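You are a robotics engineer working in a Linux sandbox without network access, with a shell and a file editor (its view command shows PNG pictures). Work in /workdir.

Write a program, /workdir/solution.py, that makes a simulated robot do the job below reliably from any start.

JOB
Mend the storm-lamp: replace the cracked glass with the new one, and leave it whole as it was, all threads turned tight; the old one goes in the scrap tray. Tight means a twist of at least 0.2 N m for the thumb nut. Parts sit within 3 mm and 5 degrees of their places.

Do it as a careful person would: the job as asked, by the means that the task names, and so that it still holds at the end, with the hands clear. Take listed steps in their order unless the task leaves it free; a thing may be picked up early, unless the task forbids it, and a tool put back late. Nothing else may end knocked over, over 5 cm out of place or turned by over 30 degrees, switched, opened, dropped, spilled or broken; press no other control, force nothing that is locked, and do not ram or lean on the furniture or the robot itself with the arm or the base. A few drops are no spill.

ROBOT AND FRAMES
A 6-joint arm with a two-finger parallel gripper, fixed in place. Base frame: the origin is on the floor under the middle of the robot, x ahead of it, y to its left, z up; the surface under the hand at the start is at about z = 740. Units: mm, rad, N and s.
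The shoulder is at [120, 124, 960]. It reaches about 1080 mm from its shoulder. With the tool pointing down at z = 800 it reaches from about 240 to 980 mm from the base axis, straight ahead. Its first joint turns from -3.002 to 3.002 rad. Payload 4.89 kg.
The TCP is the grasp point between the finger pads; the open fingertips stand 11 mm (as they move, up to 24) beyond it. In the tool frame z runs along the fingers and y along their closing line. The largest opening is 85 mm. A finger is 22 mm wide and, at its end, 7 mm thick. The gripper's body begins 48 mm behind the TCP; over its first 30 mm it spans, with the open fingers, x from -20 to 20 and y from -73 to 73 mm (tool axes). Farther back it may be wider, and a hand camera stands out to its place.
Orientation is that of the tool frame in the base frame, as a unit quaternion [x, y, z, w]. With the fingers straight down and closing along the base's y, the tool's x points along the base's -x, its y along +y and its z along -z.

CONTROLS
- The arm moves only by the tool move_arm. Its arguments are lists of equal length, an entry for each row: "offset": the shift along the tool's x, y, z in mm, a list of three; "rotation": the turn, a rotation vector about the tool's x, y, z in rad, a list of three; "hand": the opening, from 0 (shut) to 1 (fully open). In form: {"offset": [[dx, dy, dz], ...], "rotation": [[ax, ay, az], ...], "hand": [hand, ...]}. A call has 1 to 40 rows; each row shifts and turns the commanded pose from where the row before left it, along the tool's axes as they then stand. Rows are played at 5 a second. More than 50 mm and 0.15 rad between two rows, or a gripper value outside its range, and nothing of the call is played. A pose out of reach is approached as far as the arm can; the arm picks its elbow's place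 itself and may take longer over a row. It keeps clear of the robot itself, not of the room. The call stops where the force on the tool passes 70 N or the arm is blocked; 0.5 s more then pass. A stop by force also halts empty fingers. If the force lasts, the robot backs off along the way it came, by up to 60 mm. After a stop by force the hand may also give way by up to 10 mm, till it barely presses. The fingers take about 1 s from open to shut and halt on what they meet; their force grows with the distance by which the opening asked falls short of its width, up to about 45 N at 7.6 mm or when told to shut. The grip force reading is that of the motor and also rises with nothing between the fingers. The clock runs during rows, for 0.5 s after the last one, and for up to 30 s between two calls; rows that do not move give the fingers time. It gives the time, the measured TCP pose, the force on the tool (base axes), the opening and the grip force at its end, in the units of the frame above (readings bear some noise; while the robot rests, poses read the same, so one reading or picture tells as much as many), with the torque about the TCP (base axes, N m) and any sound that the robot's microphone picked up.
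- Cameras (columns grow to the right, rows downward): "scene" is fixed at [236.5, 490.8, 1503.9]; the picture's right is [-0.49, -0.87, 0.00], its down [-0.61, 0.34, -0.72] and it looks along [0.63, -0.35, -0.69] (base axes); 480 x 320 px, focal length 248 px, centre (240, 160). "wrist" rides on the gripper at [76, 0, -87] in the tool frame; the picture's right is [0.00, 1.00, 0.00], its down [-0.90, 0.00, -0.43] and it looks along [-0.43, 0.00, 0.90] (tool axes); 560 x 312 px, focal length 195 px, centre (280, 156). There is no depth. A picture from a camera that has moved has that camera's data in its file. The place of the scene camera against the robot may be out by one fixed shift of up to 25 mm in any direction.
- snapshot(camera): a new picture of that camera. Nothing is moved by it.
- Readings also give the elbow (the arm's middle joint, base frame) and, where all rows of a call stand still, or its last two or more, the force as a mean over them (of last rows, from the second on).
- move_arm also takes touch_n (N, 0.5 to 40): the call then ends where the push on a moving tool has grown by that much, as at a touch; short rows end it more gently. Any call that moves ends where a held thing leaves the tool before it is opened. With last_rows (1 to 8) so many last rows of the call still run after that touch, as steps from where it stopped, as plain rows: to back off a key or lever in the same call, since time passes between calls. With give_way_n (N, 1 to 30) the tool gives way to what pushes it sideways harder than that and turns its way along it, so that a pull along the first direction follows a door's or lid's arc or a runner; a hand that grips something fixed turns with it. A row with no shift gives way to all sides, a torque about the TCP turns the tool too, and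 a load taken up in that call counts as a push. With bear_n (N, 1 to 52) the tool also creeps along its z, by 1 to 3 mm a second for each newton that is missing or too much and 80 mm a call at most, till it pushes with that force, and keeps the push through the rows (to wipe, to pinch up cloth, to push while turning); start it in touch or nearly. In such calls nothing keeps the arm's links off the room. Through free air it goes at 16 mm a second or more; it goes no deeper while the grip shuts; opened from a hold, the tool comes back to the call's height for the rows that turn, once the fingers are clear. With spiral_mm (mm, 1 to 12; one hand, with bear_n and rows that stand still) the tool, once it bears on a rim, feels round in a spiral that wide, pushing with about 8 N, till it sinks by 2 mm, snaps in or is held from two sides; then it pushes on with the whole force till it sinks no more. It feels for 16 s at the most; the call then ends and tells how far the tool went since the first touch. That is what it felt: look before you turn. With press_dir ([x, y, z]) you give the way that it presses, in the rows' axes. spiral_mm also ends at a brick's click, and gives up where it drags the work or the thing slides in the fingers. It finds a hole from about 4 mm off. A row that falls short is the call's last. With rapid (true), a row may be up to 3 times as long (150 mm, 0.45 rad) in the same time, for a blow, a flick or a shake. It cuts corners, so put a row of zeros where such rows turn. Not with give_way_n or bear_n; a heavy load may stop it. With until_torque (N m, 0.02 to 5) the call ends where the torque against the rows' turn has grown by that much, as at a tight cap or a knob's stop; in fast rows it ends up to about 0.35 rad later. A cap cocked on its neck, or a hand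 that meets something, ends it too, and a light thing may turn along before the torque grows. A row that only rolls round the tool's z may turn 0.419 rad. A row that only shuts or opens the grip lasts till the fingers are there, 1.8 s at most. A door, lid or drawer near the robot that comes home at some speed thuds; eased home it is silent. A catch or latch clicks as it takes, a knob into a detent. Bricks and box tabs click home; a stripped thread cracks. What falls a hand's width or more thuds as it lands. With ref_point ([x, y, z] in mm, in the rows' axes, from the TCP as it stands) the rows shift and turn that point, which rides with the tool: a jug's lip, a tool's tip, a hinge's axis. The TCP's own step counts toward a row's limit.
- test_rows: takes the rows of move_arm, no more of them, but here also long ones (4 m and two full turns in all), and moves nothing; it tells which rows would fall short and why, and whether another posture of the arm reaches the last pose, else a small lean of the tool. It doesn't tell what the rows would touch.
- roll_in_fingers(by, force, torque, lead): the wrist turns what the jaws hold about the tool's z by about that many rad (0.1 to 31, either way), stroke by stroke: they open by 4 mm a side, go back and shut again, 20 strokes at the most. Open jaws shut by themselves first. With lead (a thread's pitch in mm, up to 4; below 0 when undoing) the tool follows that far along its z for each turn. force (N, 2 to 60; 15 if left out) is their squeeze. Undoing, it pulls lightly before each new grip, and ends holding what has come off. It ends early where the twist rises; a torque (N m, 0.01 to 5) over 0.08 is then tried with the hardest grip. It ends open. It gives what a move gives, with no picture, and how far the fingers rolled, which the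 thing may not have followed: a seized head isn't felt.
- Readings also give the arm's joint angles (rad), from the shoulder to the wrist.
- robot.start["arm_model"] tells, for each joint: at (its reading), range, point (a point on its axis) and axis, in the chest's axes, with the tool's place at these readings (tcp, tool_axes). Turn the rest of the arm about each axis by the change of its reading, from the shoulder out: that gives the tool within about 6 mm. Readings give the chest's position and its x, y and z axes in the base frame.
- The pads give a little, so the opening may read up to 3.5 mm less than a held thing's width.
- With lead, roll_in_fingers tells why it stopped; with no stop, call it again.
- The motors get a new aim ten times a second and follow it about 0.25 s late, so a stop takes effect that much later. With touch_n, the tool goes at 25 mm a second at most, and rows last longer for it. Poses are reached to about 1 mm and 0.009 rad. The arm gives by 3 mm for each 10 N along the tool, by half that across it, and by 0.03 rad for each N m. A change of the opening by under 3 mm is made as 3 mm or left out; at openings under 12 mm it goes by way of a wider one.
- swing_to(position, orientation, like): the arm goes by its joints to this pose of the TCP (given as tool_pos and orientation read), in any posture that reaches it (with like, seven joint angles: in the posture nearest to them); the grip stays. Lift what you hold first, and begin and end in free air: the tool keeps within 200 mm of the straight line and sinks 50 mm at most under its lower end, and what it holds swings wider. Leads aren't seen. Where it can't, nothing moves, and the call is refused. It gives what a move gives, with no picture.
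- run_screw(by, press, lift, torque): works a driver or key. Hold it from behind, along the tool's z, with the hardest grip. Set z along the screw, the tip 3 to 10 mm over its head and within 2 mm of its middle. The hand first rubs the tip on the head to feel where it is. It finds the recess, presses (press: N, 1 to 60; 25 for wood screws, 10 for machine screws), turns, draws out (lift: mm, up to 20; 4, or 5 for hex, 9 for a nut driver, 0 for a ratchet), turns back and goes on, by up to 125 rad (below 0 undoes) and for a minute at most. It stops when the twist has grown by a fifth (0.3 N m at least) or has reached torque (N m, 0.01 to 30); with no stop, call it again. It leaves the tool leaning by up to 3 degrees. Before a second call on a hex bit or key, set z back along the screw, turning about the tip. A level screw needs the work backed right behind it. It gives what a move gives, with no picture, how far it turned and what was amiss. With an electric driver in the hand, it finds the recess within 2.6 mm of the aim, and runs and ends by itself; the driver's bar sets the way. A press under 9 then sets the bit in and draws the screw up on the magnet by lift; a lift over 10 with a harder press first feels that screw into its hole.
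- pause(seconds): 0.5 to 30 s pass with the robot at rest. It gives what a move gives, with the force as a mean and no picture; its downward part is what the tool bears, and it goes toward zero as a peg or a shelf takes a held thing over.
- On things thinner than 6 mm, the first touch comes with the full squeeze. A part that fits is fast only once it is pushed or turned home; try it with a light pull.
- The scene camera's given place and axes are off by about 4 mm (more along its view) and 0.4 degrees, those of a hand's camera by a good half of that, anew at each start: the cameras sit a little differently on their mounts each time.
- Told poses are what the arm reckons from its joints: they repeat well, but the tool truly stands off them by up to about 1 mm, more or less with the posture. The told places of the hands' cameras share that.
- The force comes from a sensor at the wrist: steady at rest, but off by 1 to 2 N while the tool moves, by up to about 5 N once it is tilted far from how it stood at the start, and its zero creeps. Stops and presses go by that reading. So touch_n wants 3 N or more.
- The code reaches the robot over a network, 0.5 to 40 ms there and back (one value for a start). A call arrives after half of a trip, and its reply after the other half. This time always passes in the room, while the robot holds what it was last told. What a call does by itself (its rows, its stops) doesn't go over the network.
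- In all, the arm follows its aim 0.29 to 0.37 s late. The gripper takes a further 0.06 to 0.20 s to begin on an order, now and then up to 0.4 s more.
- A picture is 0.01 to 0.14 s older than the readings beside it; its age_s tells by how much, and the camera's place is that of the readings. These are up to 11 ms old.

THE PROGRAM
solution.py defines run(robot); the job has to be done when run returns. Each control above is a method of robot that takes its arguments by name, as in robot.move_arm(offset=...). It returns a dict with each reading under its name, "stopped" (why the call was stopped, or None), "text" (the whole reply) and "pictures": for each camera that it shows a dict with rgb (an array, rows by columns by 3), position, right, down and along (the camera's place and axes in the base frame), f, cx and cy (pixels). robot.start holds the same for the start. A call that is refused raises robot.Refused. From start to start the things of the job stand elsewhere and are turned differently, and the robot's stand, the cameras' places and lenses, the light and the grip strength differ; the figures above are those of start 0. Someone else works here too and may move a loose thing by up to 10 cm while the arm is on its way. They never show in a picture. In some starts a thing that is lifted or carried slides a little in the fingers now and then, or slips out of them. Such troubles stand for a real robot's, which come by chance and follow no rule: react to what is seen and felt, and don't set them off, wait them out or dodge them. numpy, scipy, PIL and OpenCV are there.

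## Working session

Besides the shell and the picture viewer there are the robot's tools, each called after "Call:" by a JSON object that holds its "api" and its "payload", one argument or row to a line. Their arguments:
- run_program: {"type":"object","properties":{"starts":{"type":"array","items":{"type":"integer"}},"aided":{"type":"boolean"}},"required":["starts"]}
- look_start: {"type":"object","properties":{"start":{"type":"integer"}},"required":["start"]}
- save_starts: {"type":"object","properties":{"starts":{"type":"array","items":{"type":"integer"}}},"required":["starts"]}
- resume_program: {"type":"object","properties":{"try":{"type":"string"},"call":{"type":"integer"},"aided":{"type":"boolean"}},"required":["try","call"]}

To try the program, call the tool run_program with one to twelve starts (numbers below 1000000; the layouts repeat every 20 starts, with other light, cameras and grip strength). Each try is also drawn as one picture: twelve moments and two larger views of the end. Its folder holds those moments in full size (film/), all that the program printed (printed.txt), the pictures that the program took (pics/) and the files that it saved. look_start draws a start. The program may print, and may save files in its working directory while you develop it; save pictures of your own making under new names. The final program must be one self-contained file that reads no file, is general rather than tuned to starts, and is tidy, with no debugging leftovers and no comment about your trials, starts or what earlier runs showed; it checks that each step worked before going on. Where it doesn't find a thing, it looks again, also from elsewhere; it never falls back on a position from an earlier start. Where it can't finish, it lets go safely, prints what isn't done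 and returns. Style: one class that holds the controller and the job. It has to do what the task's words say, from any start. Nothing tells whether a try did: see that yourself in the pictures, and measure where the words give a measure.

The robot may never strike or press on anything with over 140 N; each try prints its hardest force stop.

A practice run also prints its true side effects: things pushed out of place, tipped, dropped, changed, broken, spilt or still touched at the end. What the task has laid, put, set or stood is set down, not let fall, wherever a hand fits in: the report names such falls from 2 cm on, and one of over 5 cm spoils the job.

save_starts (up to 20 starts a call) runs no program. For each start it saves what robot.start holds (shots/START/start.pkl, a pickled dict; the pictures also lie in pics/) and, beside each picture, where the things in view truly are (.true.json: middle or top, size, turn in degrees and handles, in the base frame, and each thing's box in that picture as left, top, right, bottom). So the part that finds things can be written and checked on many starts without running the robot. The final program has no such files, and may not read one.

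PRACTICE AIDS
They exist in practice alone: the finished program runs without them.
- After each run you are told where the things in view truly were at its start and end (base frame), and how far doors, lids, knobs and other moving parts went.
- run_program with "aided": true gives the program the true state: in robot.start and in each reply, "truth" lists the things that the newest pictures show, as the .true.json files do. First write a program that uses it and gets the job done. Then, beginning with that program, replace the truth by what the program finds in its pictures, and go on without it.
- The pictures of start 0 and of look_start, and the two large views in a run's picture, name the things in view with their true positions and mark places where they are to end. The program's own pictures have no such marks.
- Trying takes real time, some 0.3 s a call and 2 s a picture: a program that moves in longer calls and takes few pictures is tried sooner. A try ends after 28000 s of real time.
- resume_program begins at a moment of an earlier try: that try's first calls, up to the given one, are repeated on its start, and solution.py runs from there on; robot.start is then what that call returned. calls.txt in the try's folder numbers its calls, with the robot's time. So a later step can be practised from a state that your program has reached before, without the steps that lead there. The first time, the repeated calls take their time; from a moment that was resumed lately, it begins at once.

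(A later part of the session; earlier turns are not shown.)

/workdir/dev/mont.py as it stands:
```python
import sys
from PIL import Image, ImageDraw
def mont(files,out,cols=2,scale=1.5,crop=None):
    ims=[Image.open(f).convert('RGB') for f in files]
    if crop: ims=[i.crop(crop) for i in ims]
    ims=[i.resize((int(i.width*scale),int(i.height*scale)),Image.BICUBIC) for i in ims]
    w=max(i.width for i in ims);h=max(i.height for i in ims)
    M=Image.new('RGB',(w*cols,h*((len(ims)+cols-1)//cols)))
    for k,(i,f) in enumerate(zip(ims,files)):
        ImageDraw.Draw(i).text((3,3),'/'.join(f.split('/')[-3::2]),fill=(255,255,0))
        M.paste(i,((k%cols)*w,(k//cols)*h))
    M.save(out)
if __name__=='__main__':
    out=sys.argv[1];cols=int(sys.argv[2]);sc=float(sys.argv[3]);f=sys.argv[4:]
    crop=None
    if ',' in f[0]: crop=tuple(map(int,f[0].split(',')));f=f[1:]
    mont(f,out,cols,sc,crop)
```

Call:
{"api": "run_program", "payload": {
  "starts": [0],
  "aided": true
}}

```text
start 0: the program ran to its end; ended at 182 s after 110 calls; force stops 0; side effects: storm nut2 is still touched; picture: runs/004_start0/film.png
truly, at the start (base frame, mm): new glass middle [668.0, -60.0, 790.0], turned -167.0 degrees; storm-lamp hood middle [650.0, 210.0, 899.0], turned -90.0 degrees; thumb nut middle [650.0, 270.0, 893.0], turned -90.0 degrees; thumb nut middle [650.0, 150.0, 893.0], turned -90.0 degrees; cracked glass middle [650.0, 210.0, 830.0], turned -90.0 degrees; scrap tray top [671.0, 494.0, 744.0], turned -60.0 degrees; leaflet middle [880.0, -124.0, 873.0], turned -99.0 degrees; storm-lamp base middle [650.0, 210.0, 818.0], turned -90.0 degrees
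truly, at the end (base frame, mm): new glass middle [668.0, -60.0, 790.0], turned -167.0 degrees; storm-lamp hood middle [650.0, 210.0, 899.0], turned -90.0 degrees; thumb nut middle [650.0, 270.0, 893.0], turned -90.0 degrees; thumb nut middle [650.0, 150.0, 923.0], turned -50.0 degrees; cracked glass middle [650.0, 210.0, 830.0], turned -90.0 degrees; scrap tray top [671.0, 494.0, 744.0], turned -60.0 degrees; storm-lamp base middle [650.0, 210.0, 818.0], turned -90.0 degrees; leaflet middle [880.0, -124.0, 873.0], turned -99.0 degrees; scrap tray middle [671.0, 494.0, 755.0], turned -60.0 degrees
e 2.431 []
undo 152.7 [649.6, 149.8, 917.6] [0.003 0.    2.401] [-0.3, -0.2, -2.9] [0.16, -0.15, -2.6] [0.02, 0.0, -0.01] 26.4 45.1 None -2.375 []
      T [('b nut', [650.0, 270.0, 893.0], -90.0, 0), ('b nut', [650.0, 150.0, 898.0], 121.0, 0)]
pull 154.0 [649.6, 149.8, 917.6] [0.003 0.    2.401] [0.0, 0.0, -5.8] [0.15, -0.2, -5.54] [0.0, 0.05, -0.02] 26.4 44.7 None -2.374 []
back 154.8 [649.6, 149.8, 917.6] [0.003 0.    2.401] [-0.3, -0.3, -3.3] None [0.02, 0.09, -0.02] 26.4 44.5 None -2.374 []
open 156.1 [649.7, 149.8, 918.1] [-0.003  0.003  2.401] [-0.2, 0.3, 0.4] [-0.16, 0.02, -0.64] [-0.05, 0.0, 0.0] 42.0 0.1 None -2.372 []
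wind 159.2 [649.7, 149.8, 917.9] [-0.    -0.01  -2.401] [0.0, 0.1, 0.5] None [0.0, 0.01, -0.01] 42.0 0.1 None 2.429 []
grip 160.7 [649.6, 150.0, 918.0] [-0.003 -0.008 -2.399] [-1.0, 0.7, 0.5] [-0.63, 0.42, 0.54] [0.08, 0.02, 0.02] 26.4 44.7 None 2.428 []
undo 165.1 [649.9, 150.0, 918.9] [0.    0.005 2.403] [-0.5, 0.1, -0.7] [-0.4, 0.14, -0.64] [-0.06, -0.02, 0.03] 26.4 44.7 None -2.375 []
      T [('b nut', [650.0, 270.0, 893.0], -90.0, 0), ('b nut', [650.0, 150.0, 898.0], 35.0, 0)]
pull 166.4 [649.9, 150.0, 918.9] [0.003 0.005 2.403] [-0.5, 0.3, -6.8] [-0.25, 0.11, -6.16] [-0.09, -0.02, 0.04] 26.4 44.5 None -2.375 []
back 167.3 [649.9, 150.0, 918.9] [0.003 0.005 2.403] [-1.2, 0.1, -4.5] None [-0.08, -0.03, 0.04] 26.4 45.0 None -2.375 []
open 169.9 [649.8, 149.9, 917.6] [0.003 0.005 2.403] [-0.3, -0.3, 0.4] [-0.62, -0.18, -0.11] [0.05, -0.01, 0.01] 42.0 0.1 None -2.375 []
wind 173.0 [649.8, 149.8, 919.6] [-0.003 -0.    -2.401] [0.0, -0.1, 0.3] None [0.02, 0.02, 0.0] 42.5 0.1 None 2.428 []
grip 174.4 [649.8, 149.8, 919.7] [-0.003 -0.    -2.401] [-0.4, 0.4, 0.5] [-0.22, 0.12, 0.55] [0.03, 0.03, 0.01] 26.9 44.6 None 2.428 []
undo 177.9 [649.8, 149.9, 920.3] [0.    0.    2.401] [-0.2, -0.3, -0.1] [-0.12, -0.28, 0.0] [0.04, -0.04, 0.0] 26.9 44.6 None -2.374 []
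      T [('b nut', [650.0, 270.0, 893.0], -90.0, 0), ('b nut', [650.0, 150.0, 899.0], -50.0, 0)]
pull 179.2 [649.7, 149.8, 922.2] [0.    0.    2.401] [-0.3, 0.0, -0.7] [-0.37, -0.12, -0.55] [0.0, -0.02, 0.0] 26.9 44.8 None -2.372 []
pull 180.5 [649.7, 149.8, 923.9] [0.    0.    2.401] [-0.3, 0.2, -0.5] [-0.42, 0.18, -0.37] [-0.02, -0.02, -0.01] 26.9 44.6 None -2.372 []
lift 182.0 [650.1, 150.0, 944.1] [0.    0.    2.401] [0.3, 0.2, -0.5] None [-0.04, 0.05, 0.0] 26.9 44.8 None -2.372 []
      T [('b nut', [650.0, 270.0, 893.0], -90.0, 0), ('b nut', [650.0, 150.0, 923.0], -50.0, 0)]
```

```bash
cd /workdir; D=$(ls -d runs/* | tail -1); cat $D/printed.txt | cut -c1-400
```

```text
go [480  60 900] -> [479.8, 60.1, 900.2] [0.0, -0.3, 0.0] [0.05, 0.01, 0.0] 85.2 0.1 None []
go [480  60 775] -> [480.2, 60.0, 775.4] [0.0, -0.2, 0.0] [0.04, 0.02, 0.0] 85.2 0.1 None []
touch 85 7.8 [480.9, 60.0, 750.7] [0.    0.    0.002] [-0.1, -0.1, 0.6] None [0.03, 0.0, 0.0] 85.2 0.3 stopped in row 15: the force on the tool changed by as much as was asked; the commanded pose now lies on the row's line, as far along as the tool got -0.18 ['stopped in row 15']
clock: 7.8
tool_pos: [480.9, 60.0, 750.7]
orientation: [-0.001, 1.0, 0.0, 0.0]
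ft_force: [-0.1, -0.1, 0.6]
wrist_torque: [0.03, 0.0, 0.0]
opening: 85.2
grip_force: 0.3
joint angles: [-0.178, 0.374, 0.0, 2.379, 2.752, 1.571, -0.18]
elbow: [214.0, -21.1, 1355.9]
joints allow a turn about the tool's z of: [3.142, -2.793]
chest position: [-0.0, 0.1, 960.1]
chest axes: [[1.0, 0.0, 0.0], [0.0, 1.0, 0.0], [0.0, 0.0, 1.0]]
stopped in row 15: the force on the tool changed by as much as was asked; the commanded pose now lies on the row's line, as far along as the tool got
  rest 9.1 [480.8, 60.0, 750.7] [0.    0.    0.002] [0.0, -0.2, 0.4] [0.09, -0.2, 0.58] [0.04, 0.01, 0.0] 85.2 0.5 None -0.18 []
  up1 10.6 [480.8, 60.0, 751.7] [0.    0.    0.002] [0.5, -0.3, 0.1] [0.25, -0.4, 0.21] [0.04, 0.08, -0.01] 85.2 0.0 None -0.18 []
  up1 12.1 [480.8, 60.0, 752.6] [0.    0.    0.002] [0.3, -0.1, 0.1] [0.24, -0.08, 0.04] [0.01, 0.06, 0.0] 85.2 0.0 None -0.18 []
  up10 13.6 [480.7, 60.0, 762.4] [0.    0.    0.002] [-0.1, -0.1, -0.1] [-0.11, -0.18, -0.08] [0.02, 0.0, -0.01] 85.2 0.0 None -0.18 []
go [480  60 775] -> [479.9, 60.4, 774.9] [-0.2, -0.3, -0.6] [0.04, -0.01, -0.01] 56.4 0.1 None []
touch 56 18.2 [479.9, 60.3, 759.6] [ 0.     0.    -0.008] [0.0, -0.4, 1.0] None [0.06, 0.05, 0.0] 56.4 0.1 stopped in row 10: the force on the tool changed by as much as was asked; the commanded pose now lies on the row's line, as far along as the tool got -0.171 ['stopped in row 10']
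  rest 19.5 [479.9, 60.3, 759.6] [ 0.     0.    -0.008] [0.2, -0.3, 0.4] [0.16, -0.21, 0.55] [0.06, 0.05, 0.0] 56.4 0.1 None -0.171 []
  up1 21.0 [480.1, 60.3, 760.5] [ 0.     0.    -0.008] [0.5, -0.4, -0.2] [0.32, -0.39, -0.09] [0.06, 0.09, 0.0] 56.4 0.1 None -0.171 []
  up1 22.5 [480.0, 60.6, 761.4] [ 0.     0.    -0.008] [-0.2, -0.3, -0.3] [-0.05, -0.29, -0.35] [0.04, 0.0, 0.0] 56.4 0.0 None -0.171 []
  up10 23.9 [479.9, 60.3, 771.2] [ 0.     0.    -0.008] [-0.2, -0.3, -0.6] [-0.31, -0.3, -0.41] [0.03, -0.02, -0.02] 56.4 0.0 None -0.171 []
go [480  60 775] -> [479.5, 60.0, 774.9] [0.2, -0.1, -0.4] [0.01, 0.03, -0.02] 40.3 0.1 None []
touch 40 28.4 [479.6, 59.8, 762.1] [0.    0.    0.002] [-0.3, 0.0, 0.3] None [0.0, -0.05, 0.01] 40.3 0.0 stopped in row 9: the force on the tool changed by as much as was asked; the commanded pose now lies on the row's line, as far along as the tool got -0.182 ['stopped in row 9']
  rest 29.6 [479.5, 59.8, 762.1] [0.    0.    0.002] [-0.1, 0.3, 0.1] [-0.2, 0.11, 0.26] [-0.05, -0.01, 0.0] 40.3 0.1 None -0.182 []
  up1 31.1 [479.6, 59.7, 763.1] [0.    0.    0.002] [0.0, 0.1, 0.4] [-0.06, 0.09, 0.22] [-0.01, 0.01, 0.0] 40.3 0.1 None -0.182 []
  up1 32.6 [479.7, 59.7, 764.2] [0.    0.    0.002] [-0.1, -0.3, 0.2] [0.02, -0.22, 0.2] [0.05, 0.01, 0.01] 40.3 0.0 None -0.182 []
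  up10 34.1 [479.8, 60.0, 774.1] [0.    0.    0.002] [-0.1, 0.1, -0.1] [-0.29, 0.01, -0.08] [-0.01, 0.02, -0.02] 40.3 0.0 None -0.182 []
go [480  60 775] -> [480.4, 59.4, 775.1] [-0.3, 0.0, -0.3] [0.0, -0.02, -0.02] 27.1 0.0 None []
touch 27 38.3 [480.2, 59.4, 763.5] [0.    0.    0.002] [0.0, -0.3, -0.1] None [0.04, 0.0, 0.0] 27.1 0.0 stopped in row 8: the force on the tool changed by as much as was asked; the commanded pose now lies on the row's line, as far along as the tool got -0.182 ['stopped in row 8']
  rest 39.6 [480.2, 59.4, 763.5] [0.    0.    0.002] [0.1, -0.2, -0.1] [0.0, -0.11, 0.04] [0.03, 0.02, 0.0] 27.1 0.0 None -0.182 []
  up1 41.1 [480.2, 59.2, 764.6] [0.    0.    0.002] [-0.1, 0.0, -0.1] [-0.08, -0.12, 0.0] [0.0, 0.0, 0.01] 27.1 0.1 None -0.182 []
  up1 42.6 [480.3, 59.3, 765.6] [0.    0.    0.002] [0.2, 0.2, 0.4] [0.12, 0.1, 0.35] [-0.01, 0.04, 0.0] 27.1 0.0 None -0.182 []
  up10 44.1 [480.2, 59.5, 775.1] [0.    0.    0.002] [-0.1, -0.4, -0.4] [-0.09, -0.37, -0.2] [0.06, 0.01, -0.02] 27.1 0.0 None -0.182 []
go [480  60 775] -> [480.1, 59.5, 775.1] [0.3, -0.7, -0.3] [0.11, 0.06, -0.02] 0.0 33.1 None []
touch 0 48.3 [480.3, 60.1, 763.7] [0.    0.    0.002] [0.1, -0.5, 0.6] None [0.07, 0.04, -0.01] 0.0 32.4 stopped in row 8: the force on the tool changed by as much as was asked; the commanded pose now lies on the row's line, as far along as the tool got -0.18 ['stopped in row 8']
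  rest 49.6 [480.2, 60.1, 763.7] [0.    0.    0.002] [0.3, -0.5, 0.5] [0.11, -0.49, 0.62] [0.06, 0.06, -0.01] 0.0 32.9 None -0.18 []
  up1 51.1 [479.9, 60.1, 764.8] [0.    0.    0.002] [-0.2, -0.1, 0.4] [-0.22, -0.19, 0.57] [0.01, -0.02, -0.01] 0.0 32.9 None -0.18 []
  up1 52.6 [480.0, 60.0, 765.8] [0.    0.    0.002] [0.2, -0.4, 0.5] [0.07, -0.26, 0.47] [0.06, 0.04, -0.01] 0.0 32.8 None -0.18 []
  up10 54.1 [479.8, 59.8, 775.4] [0.    0.    0.002] [-0.1, -0.2, -0.4] [-0.1, -0.16, -0.3] [0.02, 0.01, -0.01] 0.0 33.4 None -0.18 []
zero 55.9 [479.8, 59.8, 775.4] [0.    0.    0.002] [-0.2, -0.2, -0.3] [-0.04, -0.13, -0.38] [0.02, -0.01, -0.01] 42.5 0.1 None -0.18 []
zero 57.2 [479.8, 59.8, 775.4] [0.    0.    0.002] [0.0, -0.3, -0.3] [-0.08, -0.13, -0.4] [0.04, 0.02, -0.02] 42.5 0.0 None -0.18 []
zero 58.5 [479.8, 59.8, 775.4] [0.    0.    0.002] [0.0, 0.0, -0.2] [-0.07, -0.14, -0.41] [0.01, 0.01, -0.02] 42.5 0.0 None -0.18 []
small 59.8 [479.8, 59.9, 775.4] [0.    0.    0.002] [-0.1, -0.2, -0.5] [-0.07, -0.13, -0.39] [0.02, 0.01, -0.01] 42.5 0.1 None -0.18 []
small 61.1 [480.3, 60.9, 775.2] [0.    0.    0.002] [-0.4, -0.3, -0.1] [-0.21, -0.2, -0.18] [0.04, -0.05, -0.01] 42.5 0.1 None -0.178 []
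small 62.3 [480.3, 60.9, 775.2] [0.    0.    0.002] [-0.1, -0.3, -0.1] [-0.24, -0.26, -0.16] [0.04, 0.0, -0.01] 42.5 0.0 None -0.178 []
small 63.6 [480.3, 60.9, 775.2] [0.    0.    0.002] [0.0, -0.3, -0.2] [-0.22, -0.24, -0.15] [0.05, 0.01, -0.01] 42.5 0.0 None -0.178 []
small 64.9 [479.4, 61.5, 775.5] [0.    0.    0.002] [-0.1, -0.7, 0.1] [-0.02, -0.56, 0.14] [0.09, 0.0, -0.01] 42.5 0.1 None -0.178 []
small 66.2 [480.0, 62.1, 775.5] [0.    0.    0.002] [0.2, -0.4, 0.2] [0.08, -0.33, 0.24] [0.06, 0.03, -0.02] 42.5 0.0 None -0.176 []
big 67.5 [479.8, 81.3, 775.6] [0.    0.    0.002] [0.3, -0.3, -0.2] [0.23, 0.09, -0.09] [0.05, 0.06, 0.0] 42.5 0.0 None -0.127 []
big 68.8 [479.7, 62.3, 775.6] [0.    0.    0.002] [0.1, 0.0, -0.4] [0.05, -0.26, -0.21] [-0.01, 0.05, -0.01] 42.5 0.0 None -0.175 []
big 70.0 [479.5, 81.6, 775.7] [0.    0.    0.002] [0.0, -0.3, 0.3] [0.02, 0.1, 0.23] [0.06, 0.01, -0.02] 42.5 0.2 None -0.127 []
big 71.3 [479.6, 62.0, 775.6] [0.    0.    0.002] [-0.4, 0.2, 0.5] [-0.35, -0.29, 0.43] [-0.02, -0.04, 0.0] 42.5 0.0 None -0.176 []
big 72.6 [479.5, 82.0, 775.7] [0.    0.    0.002] [-0.2, -0.6, -0.1] [-0.22, -0.13, -0.12] [0.08, -0.03, -0.01] 42.5 0.0 None -0.127 []
big 73.9 [479.8, 62.1, 775.8] [0.    0.    0.002] [-0.2, 0.0, 0.3] [-0.11, -0.35, 0.33] [0.0, 0.0, 0.01] 42.5 0.1 None -0.176 []
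go [ 480   60 1000] -> [479.5, 59.5, 999.8] [0.1, 0.2, -0.2] [-0.03, 0.03, -0.02] 0.0 34.3 None []
go [ 650.  150. 1000.] -> [650.5, 149.4, 1000.0] [0.1, -0.1, 0.1] [0.01, 0.02, -0.01] 41.5 0.0 None []
go [650. 150. 911.] -> [650.2, 149.7, 911.2] [-0.4, -0.2, -0.2] [0.03, -0.04, 0.0] 41.5 0.0 None []
wind 84.3 [650.2, 149.7, 911.3] [-0.003 -0.003 -2.401] [0.2, -0.5, 0.0] None [0.07, 0.04, -0.01] 41.5 0.1 None 2.429 []
grip 85.8 [650.0, 150.0, 911.3] [-0.003 -0.003 -2.401] [-1.1, 0.9, 0.6] [-0.5, 0.35, 0.37] [0.12, 0.07, 0.01] 26.4 45.0 None 2.429 []
  undo 86.7 [650.0, 150.0, 911.3] [-0.003 -0.    -2.351] [-0.2, 0.3, 0.5] None [0.03, 0.04, -0.03] 26.4 45.0 None 2.379 []
  undo 87.6 [650.0, 150.0, 911.3] [-0.003 -0.    -2.301] [-0.3, 0.1, 0.1] None [0.0, -0.02, -0.05] 26.4 44.7 None 2.328 []
  undo 88.5 [650.0, 150.0, 911.3] [-2.000e-03 -0.000e+00 -2.253e+00] [0.0, 0.1, 0.4] None [0.0, 0.01, -0.06] 26.4 44.8 None 2.281 []
  undo 89.4 [650.0, 150.0, 911.3] [-2.000e-03 -2.000e-03 -2.197e+00] [-0.4, -0.1, 0.2] None [0.01, -0.02, -0.02] 26.4 44.7 None 2.225 []
undo 92.8 [649.8, 149.7, 912.3] [0.003 0.    2.399] [0.4, 0.2, 0.5] [0.28, 0.19, 0.48] [0.02, 0.01, -0.03] 26.4 45.2 None -2.372 []
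      T [('b nut', [650.0, 270.0, 893.0], -90.0, 0), ('b nut', [650.0, 150.0, 894.0], -175.0, 0)]
pull 94.2 [649.8, 149.7, 912.3] [0.003 0.    2.399] [0.1, -0.1, -5.6] [0.49, -0.01, -4.46] [-0.01, -0.05, 0.0] 26.4 44.9 None -2.372 []
back 95.0 [649.8, 149.7, 912.3] [0.003 0.    2.399] [-0.8, 0.1, -0.2] None [-0.01, 0.04, -0.03] 26.4 44.7 None -2.372 []
open 96.3 [649.7, 149.8, 912.1] [-0.003  0.003  2.399] [-0.3, 0.0, 0.1] [-0.33, 0.06, -0.05] [0.01, -0.03, -0.01] 42.0 0.0 None -2.37 []
wind 99.4 [649.7, 149.7, 912.1] [-0.    -0.003 -2.399] [0.0, -0.1, 0.2] None [0.03, 0.03, 0.0] 42.0 0.0 None 2.426 []
grip 100.9 [649.6, 149.9, 912.2] [-0.    -0.003 -2.399] [-0.5, 0.7, 0.4] [-0.3, 0.36, 0.38] [0.08, 0.12, 0.01] 26.9 44.8 None 2.426 []
undo 104.4 [649.5, 149.9, 912.7] [0.003 0.    2.401] [-0.2, -0.6, -2.6] [0.01, -0.46, -2.38] [0.09, -0.03, -0.02] 26.9 44.5 None -2.374 []
      T [('b nut', [650.0, 270.0, 893.0], -90.0, 0), ('b nut', [650.0, 150.0, 895.0], 99.0, 0)]
pull 105.7 [649.5, 149.9, 912.7] [0.003 0.    2.401] [-0.4, -0.4, -5.6] [-0.09, -0.7, -5.36] [0.1, -0.02, -0.02] 26.9 44.6 None -2.372 []
back 106.5 [649.5, 149.9, 912.7] [0.003 0.    2.401] [-0.8, -0.9, -3.1] None [0.12, -0.01, -0.01] 26.9 44.8 None -2.372 []
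open 107.8 [649.8, 149.8, 913.6] [0.003 0.    2.401] [-0.3, -0.6, 0.1] [-0.29, -0.64, -0.46] [0.09, -0.03, -0.02] 42.5 0.0 None -2.372 []
wind 111.0 [649.7, 149.8, 913.4] [ 0.005  0.003 -2.396] [-0.4, -0.4, -0.2] None [0.06, -0.05, -0.02] 42.5 0.0 None 2.423 []
grip 112.5 [649.7, 149.8, 913.5] [ 0.005  0.003 -2.399] [-0.9, 0.2, 0.0] [-0.6, -0.02, -0.09] [0.04, -0.08, -0.04] 26.9 45.0 None 2.424 []
undo 116.0 [649.8, 150.0, 914.4] [0.003 0.    2.403] [0.3, -0.2, -0.3] [0.01, -0.07, 0.11] [0.05, 0.01, -0.02] 26.9 44.9 None -2.375 []
      T [('b nut', [650.0, 270.0, 893.0], -90.0, 0), ('b nut', [650.0, 150.0, 895.0], 14.0, 0)]
pull 117.3 [649.8, 150.0, 914.4] [0.003 0.    2.403] [-0.2, -0.5, -5.9] [0.33, -0.33, -5.29] [0.05, -0.05, -0.01] 26.9 44.5 None -2.375 []
back 118.2 [649.8, 150.0, 914.4] [0.003 0.    2.403] [-1.1, -0.4, -1.1] None [0.04, 0.0, 0.0] 26.9 44.9 None -2.375 []
open 119.5 [649.8, 150.0, 914.4] [0.003 0.    2.403] [-0.2, -0.3, 0.0] [-0.22, -0.36, -0.25] [0.04, -0.02, -0.02] 42.5 0.0 None -2.375 []
wind 122.5 [649.7, 150.0, 914.4] [ 0.005 -0.    -2.401] [-0.5, -0.4, 0.3] None [0.06, -0.06, -0.02] 42.5 0.0 None 2.428 []
grip 124.0 [649.6, 150.1, 914.5] [ 0.005 -0.    -2.403] [-0.9, 0.6, 0.5] [-0.78, 0.08, 0.5] [0.04, -0.02, 0.0] 26.9 45.1 None 2.429 []
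undo 128.4 [649.8, 149.8, 915.2] [0.    0.003 2.399] [-0.2, -0.2, -1.0] [0.08, -0.11, -1.02] [0.01, 0.02, -0.01] 26.9 44.6 None -2.372 []
      T [('b nut', [650.0, 270.0, 893.0], -90.0, 0), ('b nut', [650.0, 150.0, 896.0], -70.0, 0)]
pull 129.7 [649.9, 149.8, 915.2] [0.    0.003 2.399] [0.1, -0.1, -7.2] [0.38, -0.09, -6.63] [0.03, 0.03, -0.01] 26.9 45.5 None -2.372 []
back 130.6 [649.9, 149.8, 915.2] [0.    0.003 2.399] [-0.6, -0.4, -4.6] None [0.03, 0.03, -0.01] 26.9 44.8 None -2.372 []
open 133.2 [649.7, 149.8, 914.1] [0.    0.003 2.399] [0.0, -0.1, 0.0] [-0.04, -0.09, -0.24] [0.0, 0.03, 0.01] 42.5 0.0 None -2.372 []
wind 136.3 [649.9, 149.8, 915.8] [-0.    -0.01  -2.403] [-0.2, -0.1, -0.2] None [0.01, 0.0, 0.0] 42.5 0.1 None 2.431 []
grip 137.8 [649.8, 149.9, 915.9] [-0.    -0.008 -2.403] [-0.6, 0.2, 0.4] [-0.49, 0.06, 0.24] [0.06, 0.02, 0.0] 26.9 45.0 None 2.433 []
undo 141.2 [649.6, 150.1, 916.8] [0.003 0.005 2.403] [-0.5, 0.1, -0.2] [-0.54, 0.19, -0.13] [0.0, -0.06, -0.01] 26.9 45.2 None -2.375 []
      T [('b nut', [650.0, 270.0, 893.0], -90.0, 0), ('b nut', [650.0, 150.0, 897.0], -155.0, 0)]
pull 142.5 [649.6, 150.1, 916.8] [0.003 0.005 2.401] [-0.6, 0.0, -6.4] [-0.09, 0.06, -5.67] [-0.01, -0.1, 0.01] 26.9 44.4 None -2.374 []
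back 143.4 [649.6, 150.1, 916.8] [0.003 0.005 2.401] [-1.4, 0.0, -1.1] None [0.0, -0.07, 0.0] 26.9 45.0 None -2.374 []
open 144.7 [649.7, 150.1, 916.8] [0.003 0.005 2.401] [-0.5, 0.1, -0.3] [-0.63, 0.16, -0.52] [-0.01, -0.06, -0.01] 42.5 0.0 None -2.374 []
wind 147.9 [649.8, 149.9, 916.8] [-0.003 -0.003 -2.403] [-0.2, 0.4, 0.4] None [-0.06, -0.01, 0.0] 42.5 0.0 None 2.429 []
grip 149.2 [649.7, 150.1, 916.8] [-0.003 -0.    -2.403] [-1.4, 0.6, 0.6] [-1.01, 0.39, 0.54] [0.04, -0.03, 0.01] 26.4 45.1 None 2.431 []
undo 152.7 [649.6, 149.8, 917.6] [0.003 0.    2.401] [-0.3, -0.2, -2.9] [0.16, -0.15, -2.6] [0.02, 0.0, -0.01] 26.4 45.1 None -2.375 []
      T [('b nut', [650.0, 270.0, 893.0], -90.0, 0), ('b nut', [650.0, 150.0, 898.0], 121.0, 0)]
pull 154.0 [649.6, 149.8, 917.6] [0.003 0.    2.401] [0.0, 0.0, -5.8] [0.15, -0.2, -5.54] [0.0, 0.05, -0.02] 26.4 44.7 None -2.374 []
back 154.8 [649.6, 149.8, 917.6] [0.003 0.    2.401] [-0.3, -0.3, -3.3] None [0.02, 0.09, -0.02] 26.4 44.5 None -2.374 []
open 156.1 [649.7, 149.8, 918.1] [-0.003  0.003  2.401] [-0.2, 0.3, 0.4] [-0.16, 0.02, -0.64] [-0.05, 0.0, 0.0] 42.0 0.1 None -2.372 []
wind 159.2 [649.7, 149.8, 917.9] [-0.    -0.01  -2.401] [0.0, 0.1, 0.5] None [0.0, 0.01, -0.01] 42.0 0.1 None 2.429 []
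grip 160.7 [649.6, 150.0, 918.0] [-0.003 -0.008 -2.399] [-1.0, 0.7, 0.5] [-0.63, 0.42, 0.54] [0.08, 0.02, 0.02] 26.4 44.7 None 2.428 []
undo 165.1 [649.9, 150.0, 918.9] [0.    0.005 2.403] [-0.5, 0.1, -0.7] [-0.4, 0.14, -0.64] [-0.06, -0.02, 0.03] 26.4 44.7 None -2.375 []
      T [('b nut', [650.0, 270.0, 893.0], -90.0, 0), ('b nut', [650.0, 150.0, 898.0], 35.0, 0)]
pull 166.4 [649.9, 150.0, 918.9] [0.003 0.005 2.403] [-0.5, 0.3, -6.8] [-0.25, 0.11, -6.16] [-0.09, -0.02, 0.04] 26.4 44.5 None -2.375 []
back 167.3 [649.9, 150.0, 918.9] [0.003 0.005 2.403] [-1.2, 0.1, -4.5] None [-0.08, -0.03, 0.04] 26.4 45.0 None -2.375 []
open 169.9 [649.8, 149.9, 917.6] [0.003 0.005 2.403] [-0.3, -0.3, 0.4] [-0.62, -0.18, -0.11] [0.05, -0.01, 0.01] 42.0 0.1 None -2.375 []
wind 173.0 [649.8, 149.8, 919.6] [-0.003 -0.    -2.401] [0.0, -0.1, 0.3] None [0.02, 0.02, 0.0] 42.5 0.1 None 2.428 []
grip 174.4 [649.8, 149.8, 919.7] [-0.003 -0.    -2.401] [-0.4, 0.4, 0.5] [-0.22, 0.12, 0.55] [0.03, 0.03, 0.01] 26.9 44.6 None 2.428 []
undo 177.9 [649.8, 149.9, 920.3] [0.    0.    2.401] [-0.2, -0.3, -0.1] [-0.12, -0.28, 0.0] [0.04, -0.04, 0.0] 26.9 44.6 None -2.374 []
      T [('b nut', [650.0, 270.0, 893.0], -90.0, 0), ('b nut', [650.0, 150.0, 899.0], -50.0, 0)]
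pull 179.2 [649.7, 149.8, 922.2] [0.    0.    2.401] [-0.3, 0.0, -0.7] [-0.37, -0.12, -0.55] [0.0, -0.02, 0.0] 26.9 44.8 None -2.372 []
pull 180.5 [649.7, 149.8, 923.9] [0.    0.    2.401] [-0.3, 0.2, -0.5] [-0.42, 0.18, -0.37] [-0.02, -0.02, -0.01] 26.9 44.6 None -2.372 []
lift 182.0 [650.1, 150.0, 944.1] [0.    0.    2.401] [0.3, 0.2, -0.5] None [-0.04, 0.05, 0.0] 26.9 44.8 None -2.372 []
      T [('b nut', [650.0, 270.0, 893.0], -90.0, 0), ('b nut', [650.0, 150.0, 923.0], -50.0, 0)]
```

```bash
cd /workdir; cat > dev/base.py <<'EOF'
import numpy as np, pickle
from scipy.spatial.transform import Rotation as Rot
DOWN = np.array([[-1.,0,0],[0,1,0],[0,0,-1]])
Z=[0,0,0]
def down(yaw=0., pitch=0.):
    return Rot.from_euler('z', yaw).as_matrix() @ Rot.from_euler('y', pitch).as_matrix() @ DOWN
class Arm:
    def __init__(s, robot, hand=None):
        s.robot=robot; s.take(robot.start); s.hand=min(1,s.r['opening']/85) if hand is None else hand; s.shots=[]; s.ap=s.p.copy(); s.aR=s.R.copy()
    def take(s, r):
        s.r=r; s.p=np.array(r['tool_pos'],float); s.R=Rot.from_quat(r['orientation']).as_matrix(); return r
    def raw(a,off,rot,tag='',hand=None,**kw):
        hand=[a.hand]*len(off) if hand is None else hand
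        a.hand=hand[-1]
        r=a.take(a.robot.move_arm(offset=off,rotation=rot,hand=hand,**kw))
        for o,w in zip(off,rot):
            a.ap=a.ap+a.aR@np.array(o,float); a.aR=a.aR@Rot.from_rotvec(w).as_matrix()
        if r['stopped'] or 'bear_n' in kw: a.ap=a.p.copy(); a.aR=a.R.copy()
        if tag: print(tag,r['clock'],r['tool_pos'],'j',r['joint angles'][-1],'F',r.get('mean force',r['ft_force']),'T',r['wrist_torque'],'o',r['opening'],r['grip_force'],(r['stopped'] or '')[:90],r.get('sound',''))
        for k in r:
            if k not in KEYS and not k.startswith('stopped'): print('   extra',k,r[k])
        return r
    def go(s,p,R=None,hand=None,step=45,ang=0.14,rest=0,tag='',**kw):
        R=s.aR if R is None else R
        if hand is not None: s.hand=hand
        rv=Rot.from_matrix(s.aR.T@R).as_rotvec(); d=np.array(p,float)-s.ap
        n=int(max(1,np.ceil(np.linalg.norm(d)/step),np.ceil(np.linalg.norm(rv)/ang)))
        off=[];Rk=s.aR
        for i in range(n):
            off.append((Rk.T@d/n).tolist()); Rk=Rk@Rot.from_rotvec(rv/n).as_matrix()
        return s.raw(off+[Z]*rest,[(rv/n).tolist()]*n+[Z]*rest,tag,**kw)
    def fine(s,p,R,tag=''):
        s.go(p,R,rest=1)
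        for i in range(3):
            if np.linalg.norm(s.p-p)<0.45: break
            s.ap=s.p.copy(); s.aR=s.R.copy(); s.go(p,R,rest=1)
        s.ap=np.array(p,float)
        if tag: print(tag,s.p)
    def grip(s,mm,tag=''): return s.raw([Z],[Z],tag,hand=[mm/85])
    def snap(s,cam='wrist',tag=''):
        r=s.robot.snapshot(camera=cam); s.shots.append((tag,s.r,r)); pickle.dump(s.shots,open('shots.pkl','wb')); return r['pictures'][cam]
    def tr(a,*names):
        a.snap()
        print('      T',[(t['name'][-5:],t.get('centre',t.get('top')),t['yaw'],t.get('tilt')) for t in a.shots[-1][2]['truth'] if any(n in t['name'] for n in names)])
    def view(s,target,dist,yaw,pitch):
        R=down(yaw,pitch)
        cam=np.array(target)-dist*(R@np.array([-0.43,0,0.903]))
        return cam-R@np.array([76,0,-87.]),R
    def roll(a,ang,dz=0,tag='',**kw):
        n=int(np.ceil(abs(ang)/0.41))
        return a.raw([[0,0,dz/n]]*n,[[0,0,ang/n]]*n,tag,**kw)
    def j(a): return a.r['joint angles'][-1]
KEYS=['stopped', 'text', 'clock', 'tool_pos', 'orientation', 'ft_force', 'mean force', 'wrist_torque', 'opening', 'grip_force', 'joint angles', 'elbow', "joints allow a turn about the tool's z of", 'chest position', 'chest axes', 'truth', 'pictures']
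EOF
cat dev/base.py > solution.py; cat >> solution.py <<'EOF'
def V(xy,z): return np.array([xy[0],xy[1],z],float)
def run(robot):
    a=Arm(robot)
    L=np.array([650,210.])
    for N,P in (((650,150),(480,130)),((650,270),(480,290))):
        a.go(V(N,1000),down(),hand=40/85)
        a.fine(V(N,912),down())
        a.roll(2.85-a.j())
        for k in range(7):
            a.grip(0); a.roll(-5.7,-5.7/6.283,tag='undo')
            if k==6: break
            a.grip(40); a.roll(5.7)
        a.go(a.ap+[0,0,15],step=3,touch_n=6,tag='lift'); a.tr('nut')
        a.go(a.ap+[0,0,25]); a.roll(np.arctan2(-a.aR[1,0],-a.aR[0,0])); a.snap()
        a.go(V(P,950),down()); a.go(V(P,785)); a.go(V(P,755),step=2,touch_n=4,tag='set'); a.grip(45); a.go(V(P,830),rest=1); a.tr('nut'); a.go(V(P,1000))
    a.go(V(L,1000),down(),hand=62/85,rest=1); a.snap()
    a.go(V(L,1000),down(np.pi/2),rest=1); a.snap()
    a.fine(V(L,917),down(np.pi/2)); a.grip(0,'hood'); a.snap()
    a.go(a.ap+[0,0,30],step=3,touch_n=8,tag='lift'); a.tr('hood','glass')
    a.go(V(L,1000)); a.snap('scene'); a.go(V((480,430),1000)); a.go(V((480,430),800)); a.go(V((480,430),770),step=2,touch_n=4,tag='set'); a.grip(62); a.go(V((480,430),880),rest=1); a.tr('hood')
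    a.go(V((480,430),1000))
    a.go(V(L,1000),down(),hand=1,rest=1); a.snap()
    for yaw,pitch,dist in [(0,-0.5,190),(0,-0.9,190)]:
        p,R=a.view(V(L,850),dist,yaw,pitch); p=p+R@np.array([-25,0,0])-R[:,2]*20
        a.go(p,R,rest=1); a.snap()
    a.go(V(L,1000),down()); a.go(V(L,1000),down(np.pi/2),hand=75/85)
    a.fine(V(L,868),down(np.pi/2)); a.snap(); a.grip(51,'glass'); a.snap()
    a.go(a.ap+[0,0,40],step=3,touch_n=8,tag='lift'); a.tr('glass','base')
    a.go(V(L,1020)); a.go(V((671,494),1020),down(),rest=1); a.snap(); a.go(V((671,494),850),rest=1); a.snap(); a.go(V((671,494),820),step=2,touch_n=4,tag='set'); a.grip(75); a.go(V((671,494),900),rest=1); a.tr('glass','tray')
    a.go(V((671,494),1000));a.go(V(L,1000),down(),hand=1,rest=1); a.snap()
    for yaw,pitch,dist in [(0,0.3,200),(0,-0.5,170),(0,-0.9,190)]:
        p,R=a.view(V(L,850),dist,yaw,pitch); p=p+R@np.array([-25,0,0])-R[:,2]*20
        a.go(p,R,rest=1); a.snap()
    a.go(V(L,1000),down(),rest=1)
EOF
```

```text
(no output)
```

Call:
{"api": "run_program", "payload": {
  "starts": [0],
  "aided": true
}}

```text
start 0: the program ran to its end; ended at 241 s after 137 calls; force stops 0; side effects: none; picture: runs/005_start0/film.png
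truly, at the start (base frame, mm): new glass middle [668.0, -60.0, 790.0], turned -167.0 degrees; storm-lamp hood middle [650.0, 210.0, 899.0], turned -90.0 degrees; thumb nut middle [650.0, 270.0, 893.0], turned -90.0 degrees; thumb nut middle [650.0, 150.0, 893.0], turned -90.0 degrees; cracked glass middle [650.0, 210.0, 830.0], turned -90.0 degrees; scrap tray top [671.0, 494.0, 744.0], turned -60.0 degrees; leaflet middle [880.0, -124.0, 873.0], turned -99.0 degrees; storm-lamp base middle [650.0, 210.0, 818.0], turned -90.0 degrees
truly, at the end (base frame, mm): new glass middle [668.0, -60.0, 790.0], turned -167.0 degrees; storm-lamp hood middle [481.0, 430.0, 765.0], turned -95.0 degrees; thumb nut middle [480.0, 290.0, 749.0], turned -136.0 degrees; thumb nut middle [481.0, 130.0, 749.0], turned -128.0 degrees; cracked glass middle [670.0, 494.0, 794.0], turned -180.0 degrees; scrap tray top [671.0, 494.0, 744.0], turned -60.0 degrees; storm-lamp base middle [650.0, 210.0, 818.0], turned -90.0 degrees; scrap tray middle [671.0, 494.0, 755.0], turned -60.0 degrees; leaflet middle [880.0, -124.0, 873.0], turned -99.0 degrees
893.0], -90.0, 0), ('b nut', [481.0, 130.0, 749.0], -128.0, 0)]
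undo 95.3 [650.0, 269.7, 913.0] j -2.843 F [0.1, 0.3, 0.2] T [0.01, -0.03, -0.03] o 26.9 44.6  
undo 106.0 [650.0, 269.6, 913.8] j -2.852 F [-0.1, -0.1, -2.9] T [0.0, -0.01, 0.02] o 26.9 45.2  
undo 116.7 [650.2, 269.9, 915.6] j -2.845 F [-0.2, 0.0, 0.3] T [0.03, -0.05, -0.03] o 26.9 45.3  
undo 127.3 [649.7, 269.9, 916.8] j -2.843 F [-0.1, -0.3, -3.1] T [0.06, -0.02, 0.0] o 26.4 44.6  
undo 137.9 [649.9, 269.7, 918.6] j -2.847 F [0.1, 0.3, 0.1] T [-0.05, 0.0, -0.02] o 25.9 45.0  
undo 147.5 [649.7, 269.9, 919.6] j -2.843 F [0.0, 0.0, -1.0] T [-0.02, 0.05, -0.04] o 25.9 45.3  
undo 157.1 [649.7, 269.9, 921.1] j -2.847 F [-0.1, 0.2, 0.0] T [-0.04, 0.03, 0.0] o 26.4 44.9  
lift 158.8 [650.1, 270.0, 936.5] j -2.847 F [0.0, 0.0, -0.7] T [0.0, 0.02, 0.0] o 26.4 44.6  
      T [('b nut', [650.0, 270.0, 915.0], 36.0, 0), ('b nut', [481.0, 130.0, 749.0], -128.0, 0)]
set 167.7 [479.6, 290.0, 772.9] j 0.339 F [0.5, 0.1, 0.6] T [0.0, 0.07, 0.0] o 25.9 44.8 stopped in row 11: the force on the tool changed by as much as was asked; the commanded po 
      T [('b nut', [480.0, 290.0, 749.0], -136.0, 0), ('b nut', [481.0, 130.0, 749.0], -128.0, 0)]
hood 181.5 [649.9, 210.3, 917.4] j -1.447 F [0.33, -0.86, 0.43] T [0.12, 0.07, 0.0] o 43.7 44.2  
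lift 184.2 [650.2, 210.2, 946.9] j -1.447 F [0.1, -0.1, -1.0] T [0.0, 0.03, 0.01] o 43.7 43.6  
      T [('glass', [668.0, -60.0, 790.0], -167.0, 0), (' hood', [650.0, 210.0, 928.0], -90.0, 0), ('glass', [650.0, 210.0, 830.0], -90.0, 0)]
set 192.5 [480.9, 429.5, 783.6] j -1.002 F [0.2, -0.1, 0.2] T [0.02, 0.01, 0.02] o 43.2 43.2 stopped in row 10: the force on the tool changed by as much as was asked; the commanded po 
      T [(' hood', [481.0, 430.0, 765.0], -95.0, 0)]
glass 215.9 [651.1, 209.9, 868.5] j -1.454 F [-0.18, -0.51, 0.39] T [0.07, 0.0, 0.0] o 54.5 17.9  
lift 219.4 [650.0, 210.3, 909.1] j -1.454 F [0.2, -0.4, -1.1] T [0.04, 0.05, 0.0] o 54.7 17.0  
      T [('glass', [668.0, -60.0, 790.0], -167.0, 0), ('glass', [650.0, 210.0, 856.0], -90.0, 0), (' base', [650.0, 210.0, 818.0], -90.0, 0)]
set 227.3 [670.4, 494.1, 847.2] j 0.501 F [0.1, 0.0, 0.7] T [-0.05, 0.01, 0.01] o 54.7 17.2 stopped in row 5: the force on the tool changed by as much as was asked; the commanded pos 
      T [('glass', [668.0, -60.0, 790.0], -167.0, 0), ('glass', [670.0, 494.0, 794.0], -180.0, 0), (' tray', [671.0, 494.0, 744.0], -60.0, None), (' tray', [671.0, 494.0, 755.0], -60.0, 0)]
```

```bash
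cd /workdir; D=$(ls -d runs/* | tail -1); cat $D/printed.txt | cut -c1-300 | head -34; tail -1 $D/calls.txt; F=($(ls $D/pics/*.png | tail -n +3)); python3 dev/mont.py pics/a.png 3 1.15 ${F[@]:0:12};  python3 dev/mont.py pics/b.png 3 1.15 ${F[@]:12:14}
```

```text
undo 10.4 [650.3, 149.7, 912.9] j -2.852 F [-0.2, 0.3, -0.1] T [0.0, -0.05, -0.02] o 26.4 44.7  
undo 19.9 [650.1, 149.7, 913.6] j -2.852 F [-0.1, 0.1, -0.8] T [0.04, -0.01, -0.04] o 26.4 45.3  
undo 29.8 [650.1, 149.7, 915.6] j -2.845 F [0.6, 0.3, 0.3] T [0.01, 0.03, -0.04] o 26.9 44.5  
undo 40.2 [650.2, 149.5, 916.5] j -2.85 F [0.3, -0.4, -2.8] T [0.05, 0.0, -0.01] o 26.9 44.9  
undo 50.7 [650.1, 150.0, 918.4] j -2.85 F [-0.2, 0.1, 0.3] T [-0.02, -0.04, -0.04] o 26.9 44.2  
undo 60.5 [649.8, 149.9, 920.2] j -2.847 F [0.0, -0.3, -0.1] T [0.05, 0.0, -0.04] o 26.9 44.7  
undo 70.2 [649.9, 149.7, 921.4] j -2.85 F [0.0, -0.5, -0.6] T [0.07, 0.03, -0.02] o 26.9 45.1  
lift 71.9 [650.1, 149.8, 936.2] j -2.85 F [-0.2, -0.1, -1.2] T [0.02, -0.03, 0.0] o 26.9 45.1  
      T [('b nut', [650.0, 270.0, 893.0], -90.0, 0), ('b nut', [650.0, 150.0, 914.0], 37.0, 0)]
set 81.0 [480.5, 130.1, 770.9] j -0.012 F [-0.1, 0.7, 0.5] T [-0.09, -0.01, 0.0] o 26.9 45.2 stopped in row 12: the force on the tool changed by as much as was asked; the commanded po 
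      T [('b nut', [650.0, 270.0, 893.0], -90.0, 0), ('b nut', [481.0, 130.0, 749.0], -128.0, 0)]
undo 95.3 [650.0, 269.7, 913.0] j -2.843 F [0.1, 0.3, 0.2] T [0.01, -0.03, -0.03] o 26.9 44.6  
undo 106.0 [650.0, 269.6, 913.8] j -2.852 F [-0.1, -0.1, -2.9] T [0.0, -0.01, 0.02] o 26.9 45.2  
undo 116.7 [650.2, 269.9, 915.6] j -2.845 F [-0.2, 0.0, 0.3] T [0.03, -0.05, -0.03] o 26.9 45.3  
undo 127.3 [649.7, 269.9, 916.8] j -2.843 F [-0.1, -0.3, -3.1] T [0.06, -0.02, 0.0] o 26.4 44.6  
undo 137.9 [649.9, 269.7, 918.6] j -2.847 F [0.1, 0.3, 0.1] T [-0.05, 0.0, -0.02] o 25.9 45.0  
undo 147.5 [649.7, 269.9, 919.6] j -2.843 F [0.0, 0.0, -1.0] T [-0.02, 0.05, -0.04] o 25.9 45.3  
undo 157.1 [649.7, 269.9, 921.1] j -2.847 F [-0.1, 0.2, 0.0] T [-0.04, 0.03, 0.0] o 26.4 44.9  
lift 158.8 [650.1, 270.0, 936.5] j -2.847 F [0.0, 0.0, -0.7] T [0.0, 0.02, 0.0] o 26.4 44.6  
      T [('b nut', [650.0, 270.0, 915.0], 36.0, 0), ('b nut', [481.0, 130.0, 749.0], -128.0, 0)]
set 167.7 [479.6, 290.0, 772.9] j 0.339 F [0.5, 0.1, 0.6] T [0.0, 0.07, 0.0] o 25.9 44.8 stopped in row 11: the force on the tool changed by as much as was asked; the commanded po 
      T [('b nut', [480.0, 290.0, 749.0], -136.0, 0), ('b nut', [481.0, 130.0, 749.0], -128.0, 0)]
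hood 181.5 [649.9, 210.3, 917.4] j -1.447 F [0.33, -0.86, 0.43] T [0.12, 0.07, 0.0] o 43.7 44.2  
lift 184.2 [650.2, 210.2, 946.9] j -1.447 F [0.1, -0.1, -1.0] T [0.0, 0.03, 0.01] o 43.7 43.6  
      T [('glass', [668.0, -60.0, 790.0], -167.0, 0), (' hood', [650.0, 210.0, 928.0], -90.0, 0), ('glass', [650.0, 210.0, 830.0], -90.0, 0)]
set 192.5 [480.9, 429.5, 783.6] j -1.002 F [0.2, -0.1, 0.2] T [0.02, 0.01, 0.02] o 43.2 43.2 stopped in row 10: the force on the tool changed by as much as was asked; the commanded po 
      T [(' hood', [481.0, 430.0, 765.0], -95.0, 0)]
glass 215.9 [651.1, 209.9, 868.5] j -1.454 F [-0.18, -0.51, 0.39] T [0.07, 0.0, 0.0] o 54.5 17.9  
lift 219.4 [650.0, 210.3, 909.1] j -1.454 F [0.2, -0.4, -1.1] T [0.04, 0.05, 0.0] o 54.7 17.0  
      T [('glass', [668.0, -60.0, 790.0], -167.0, 0), ('glass', [650.0, 210.0, 856.0], -90.0, 0), (' base', [650.0, 210.0, 818.0], -90.0, 0)]
set 227.3 [670.4, 494.1, 847.2] j 0.501 F [0.1, 0.0, 0.7] T [-0.05, 0.01, 0.01] o 54.7 17.2 stopped in row 5: the force on the tool changed by as much as was asked; the commanded pos 
      T [('glass', [668.0, -60.0, 790.0], -167.0, 0), ('glass', [670.0, 494.0, 794.0], -180.0, 0), (' tray', [671.0, 494.0, 744.0], -60.0, None), (' tray', [671.0, 494.0, 755.0], -60.0, 0)]
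137 240.9 s move_arm
```

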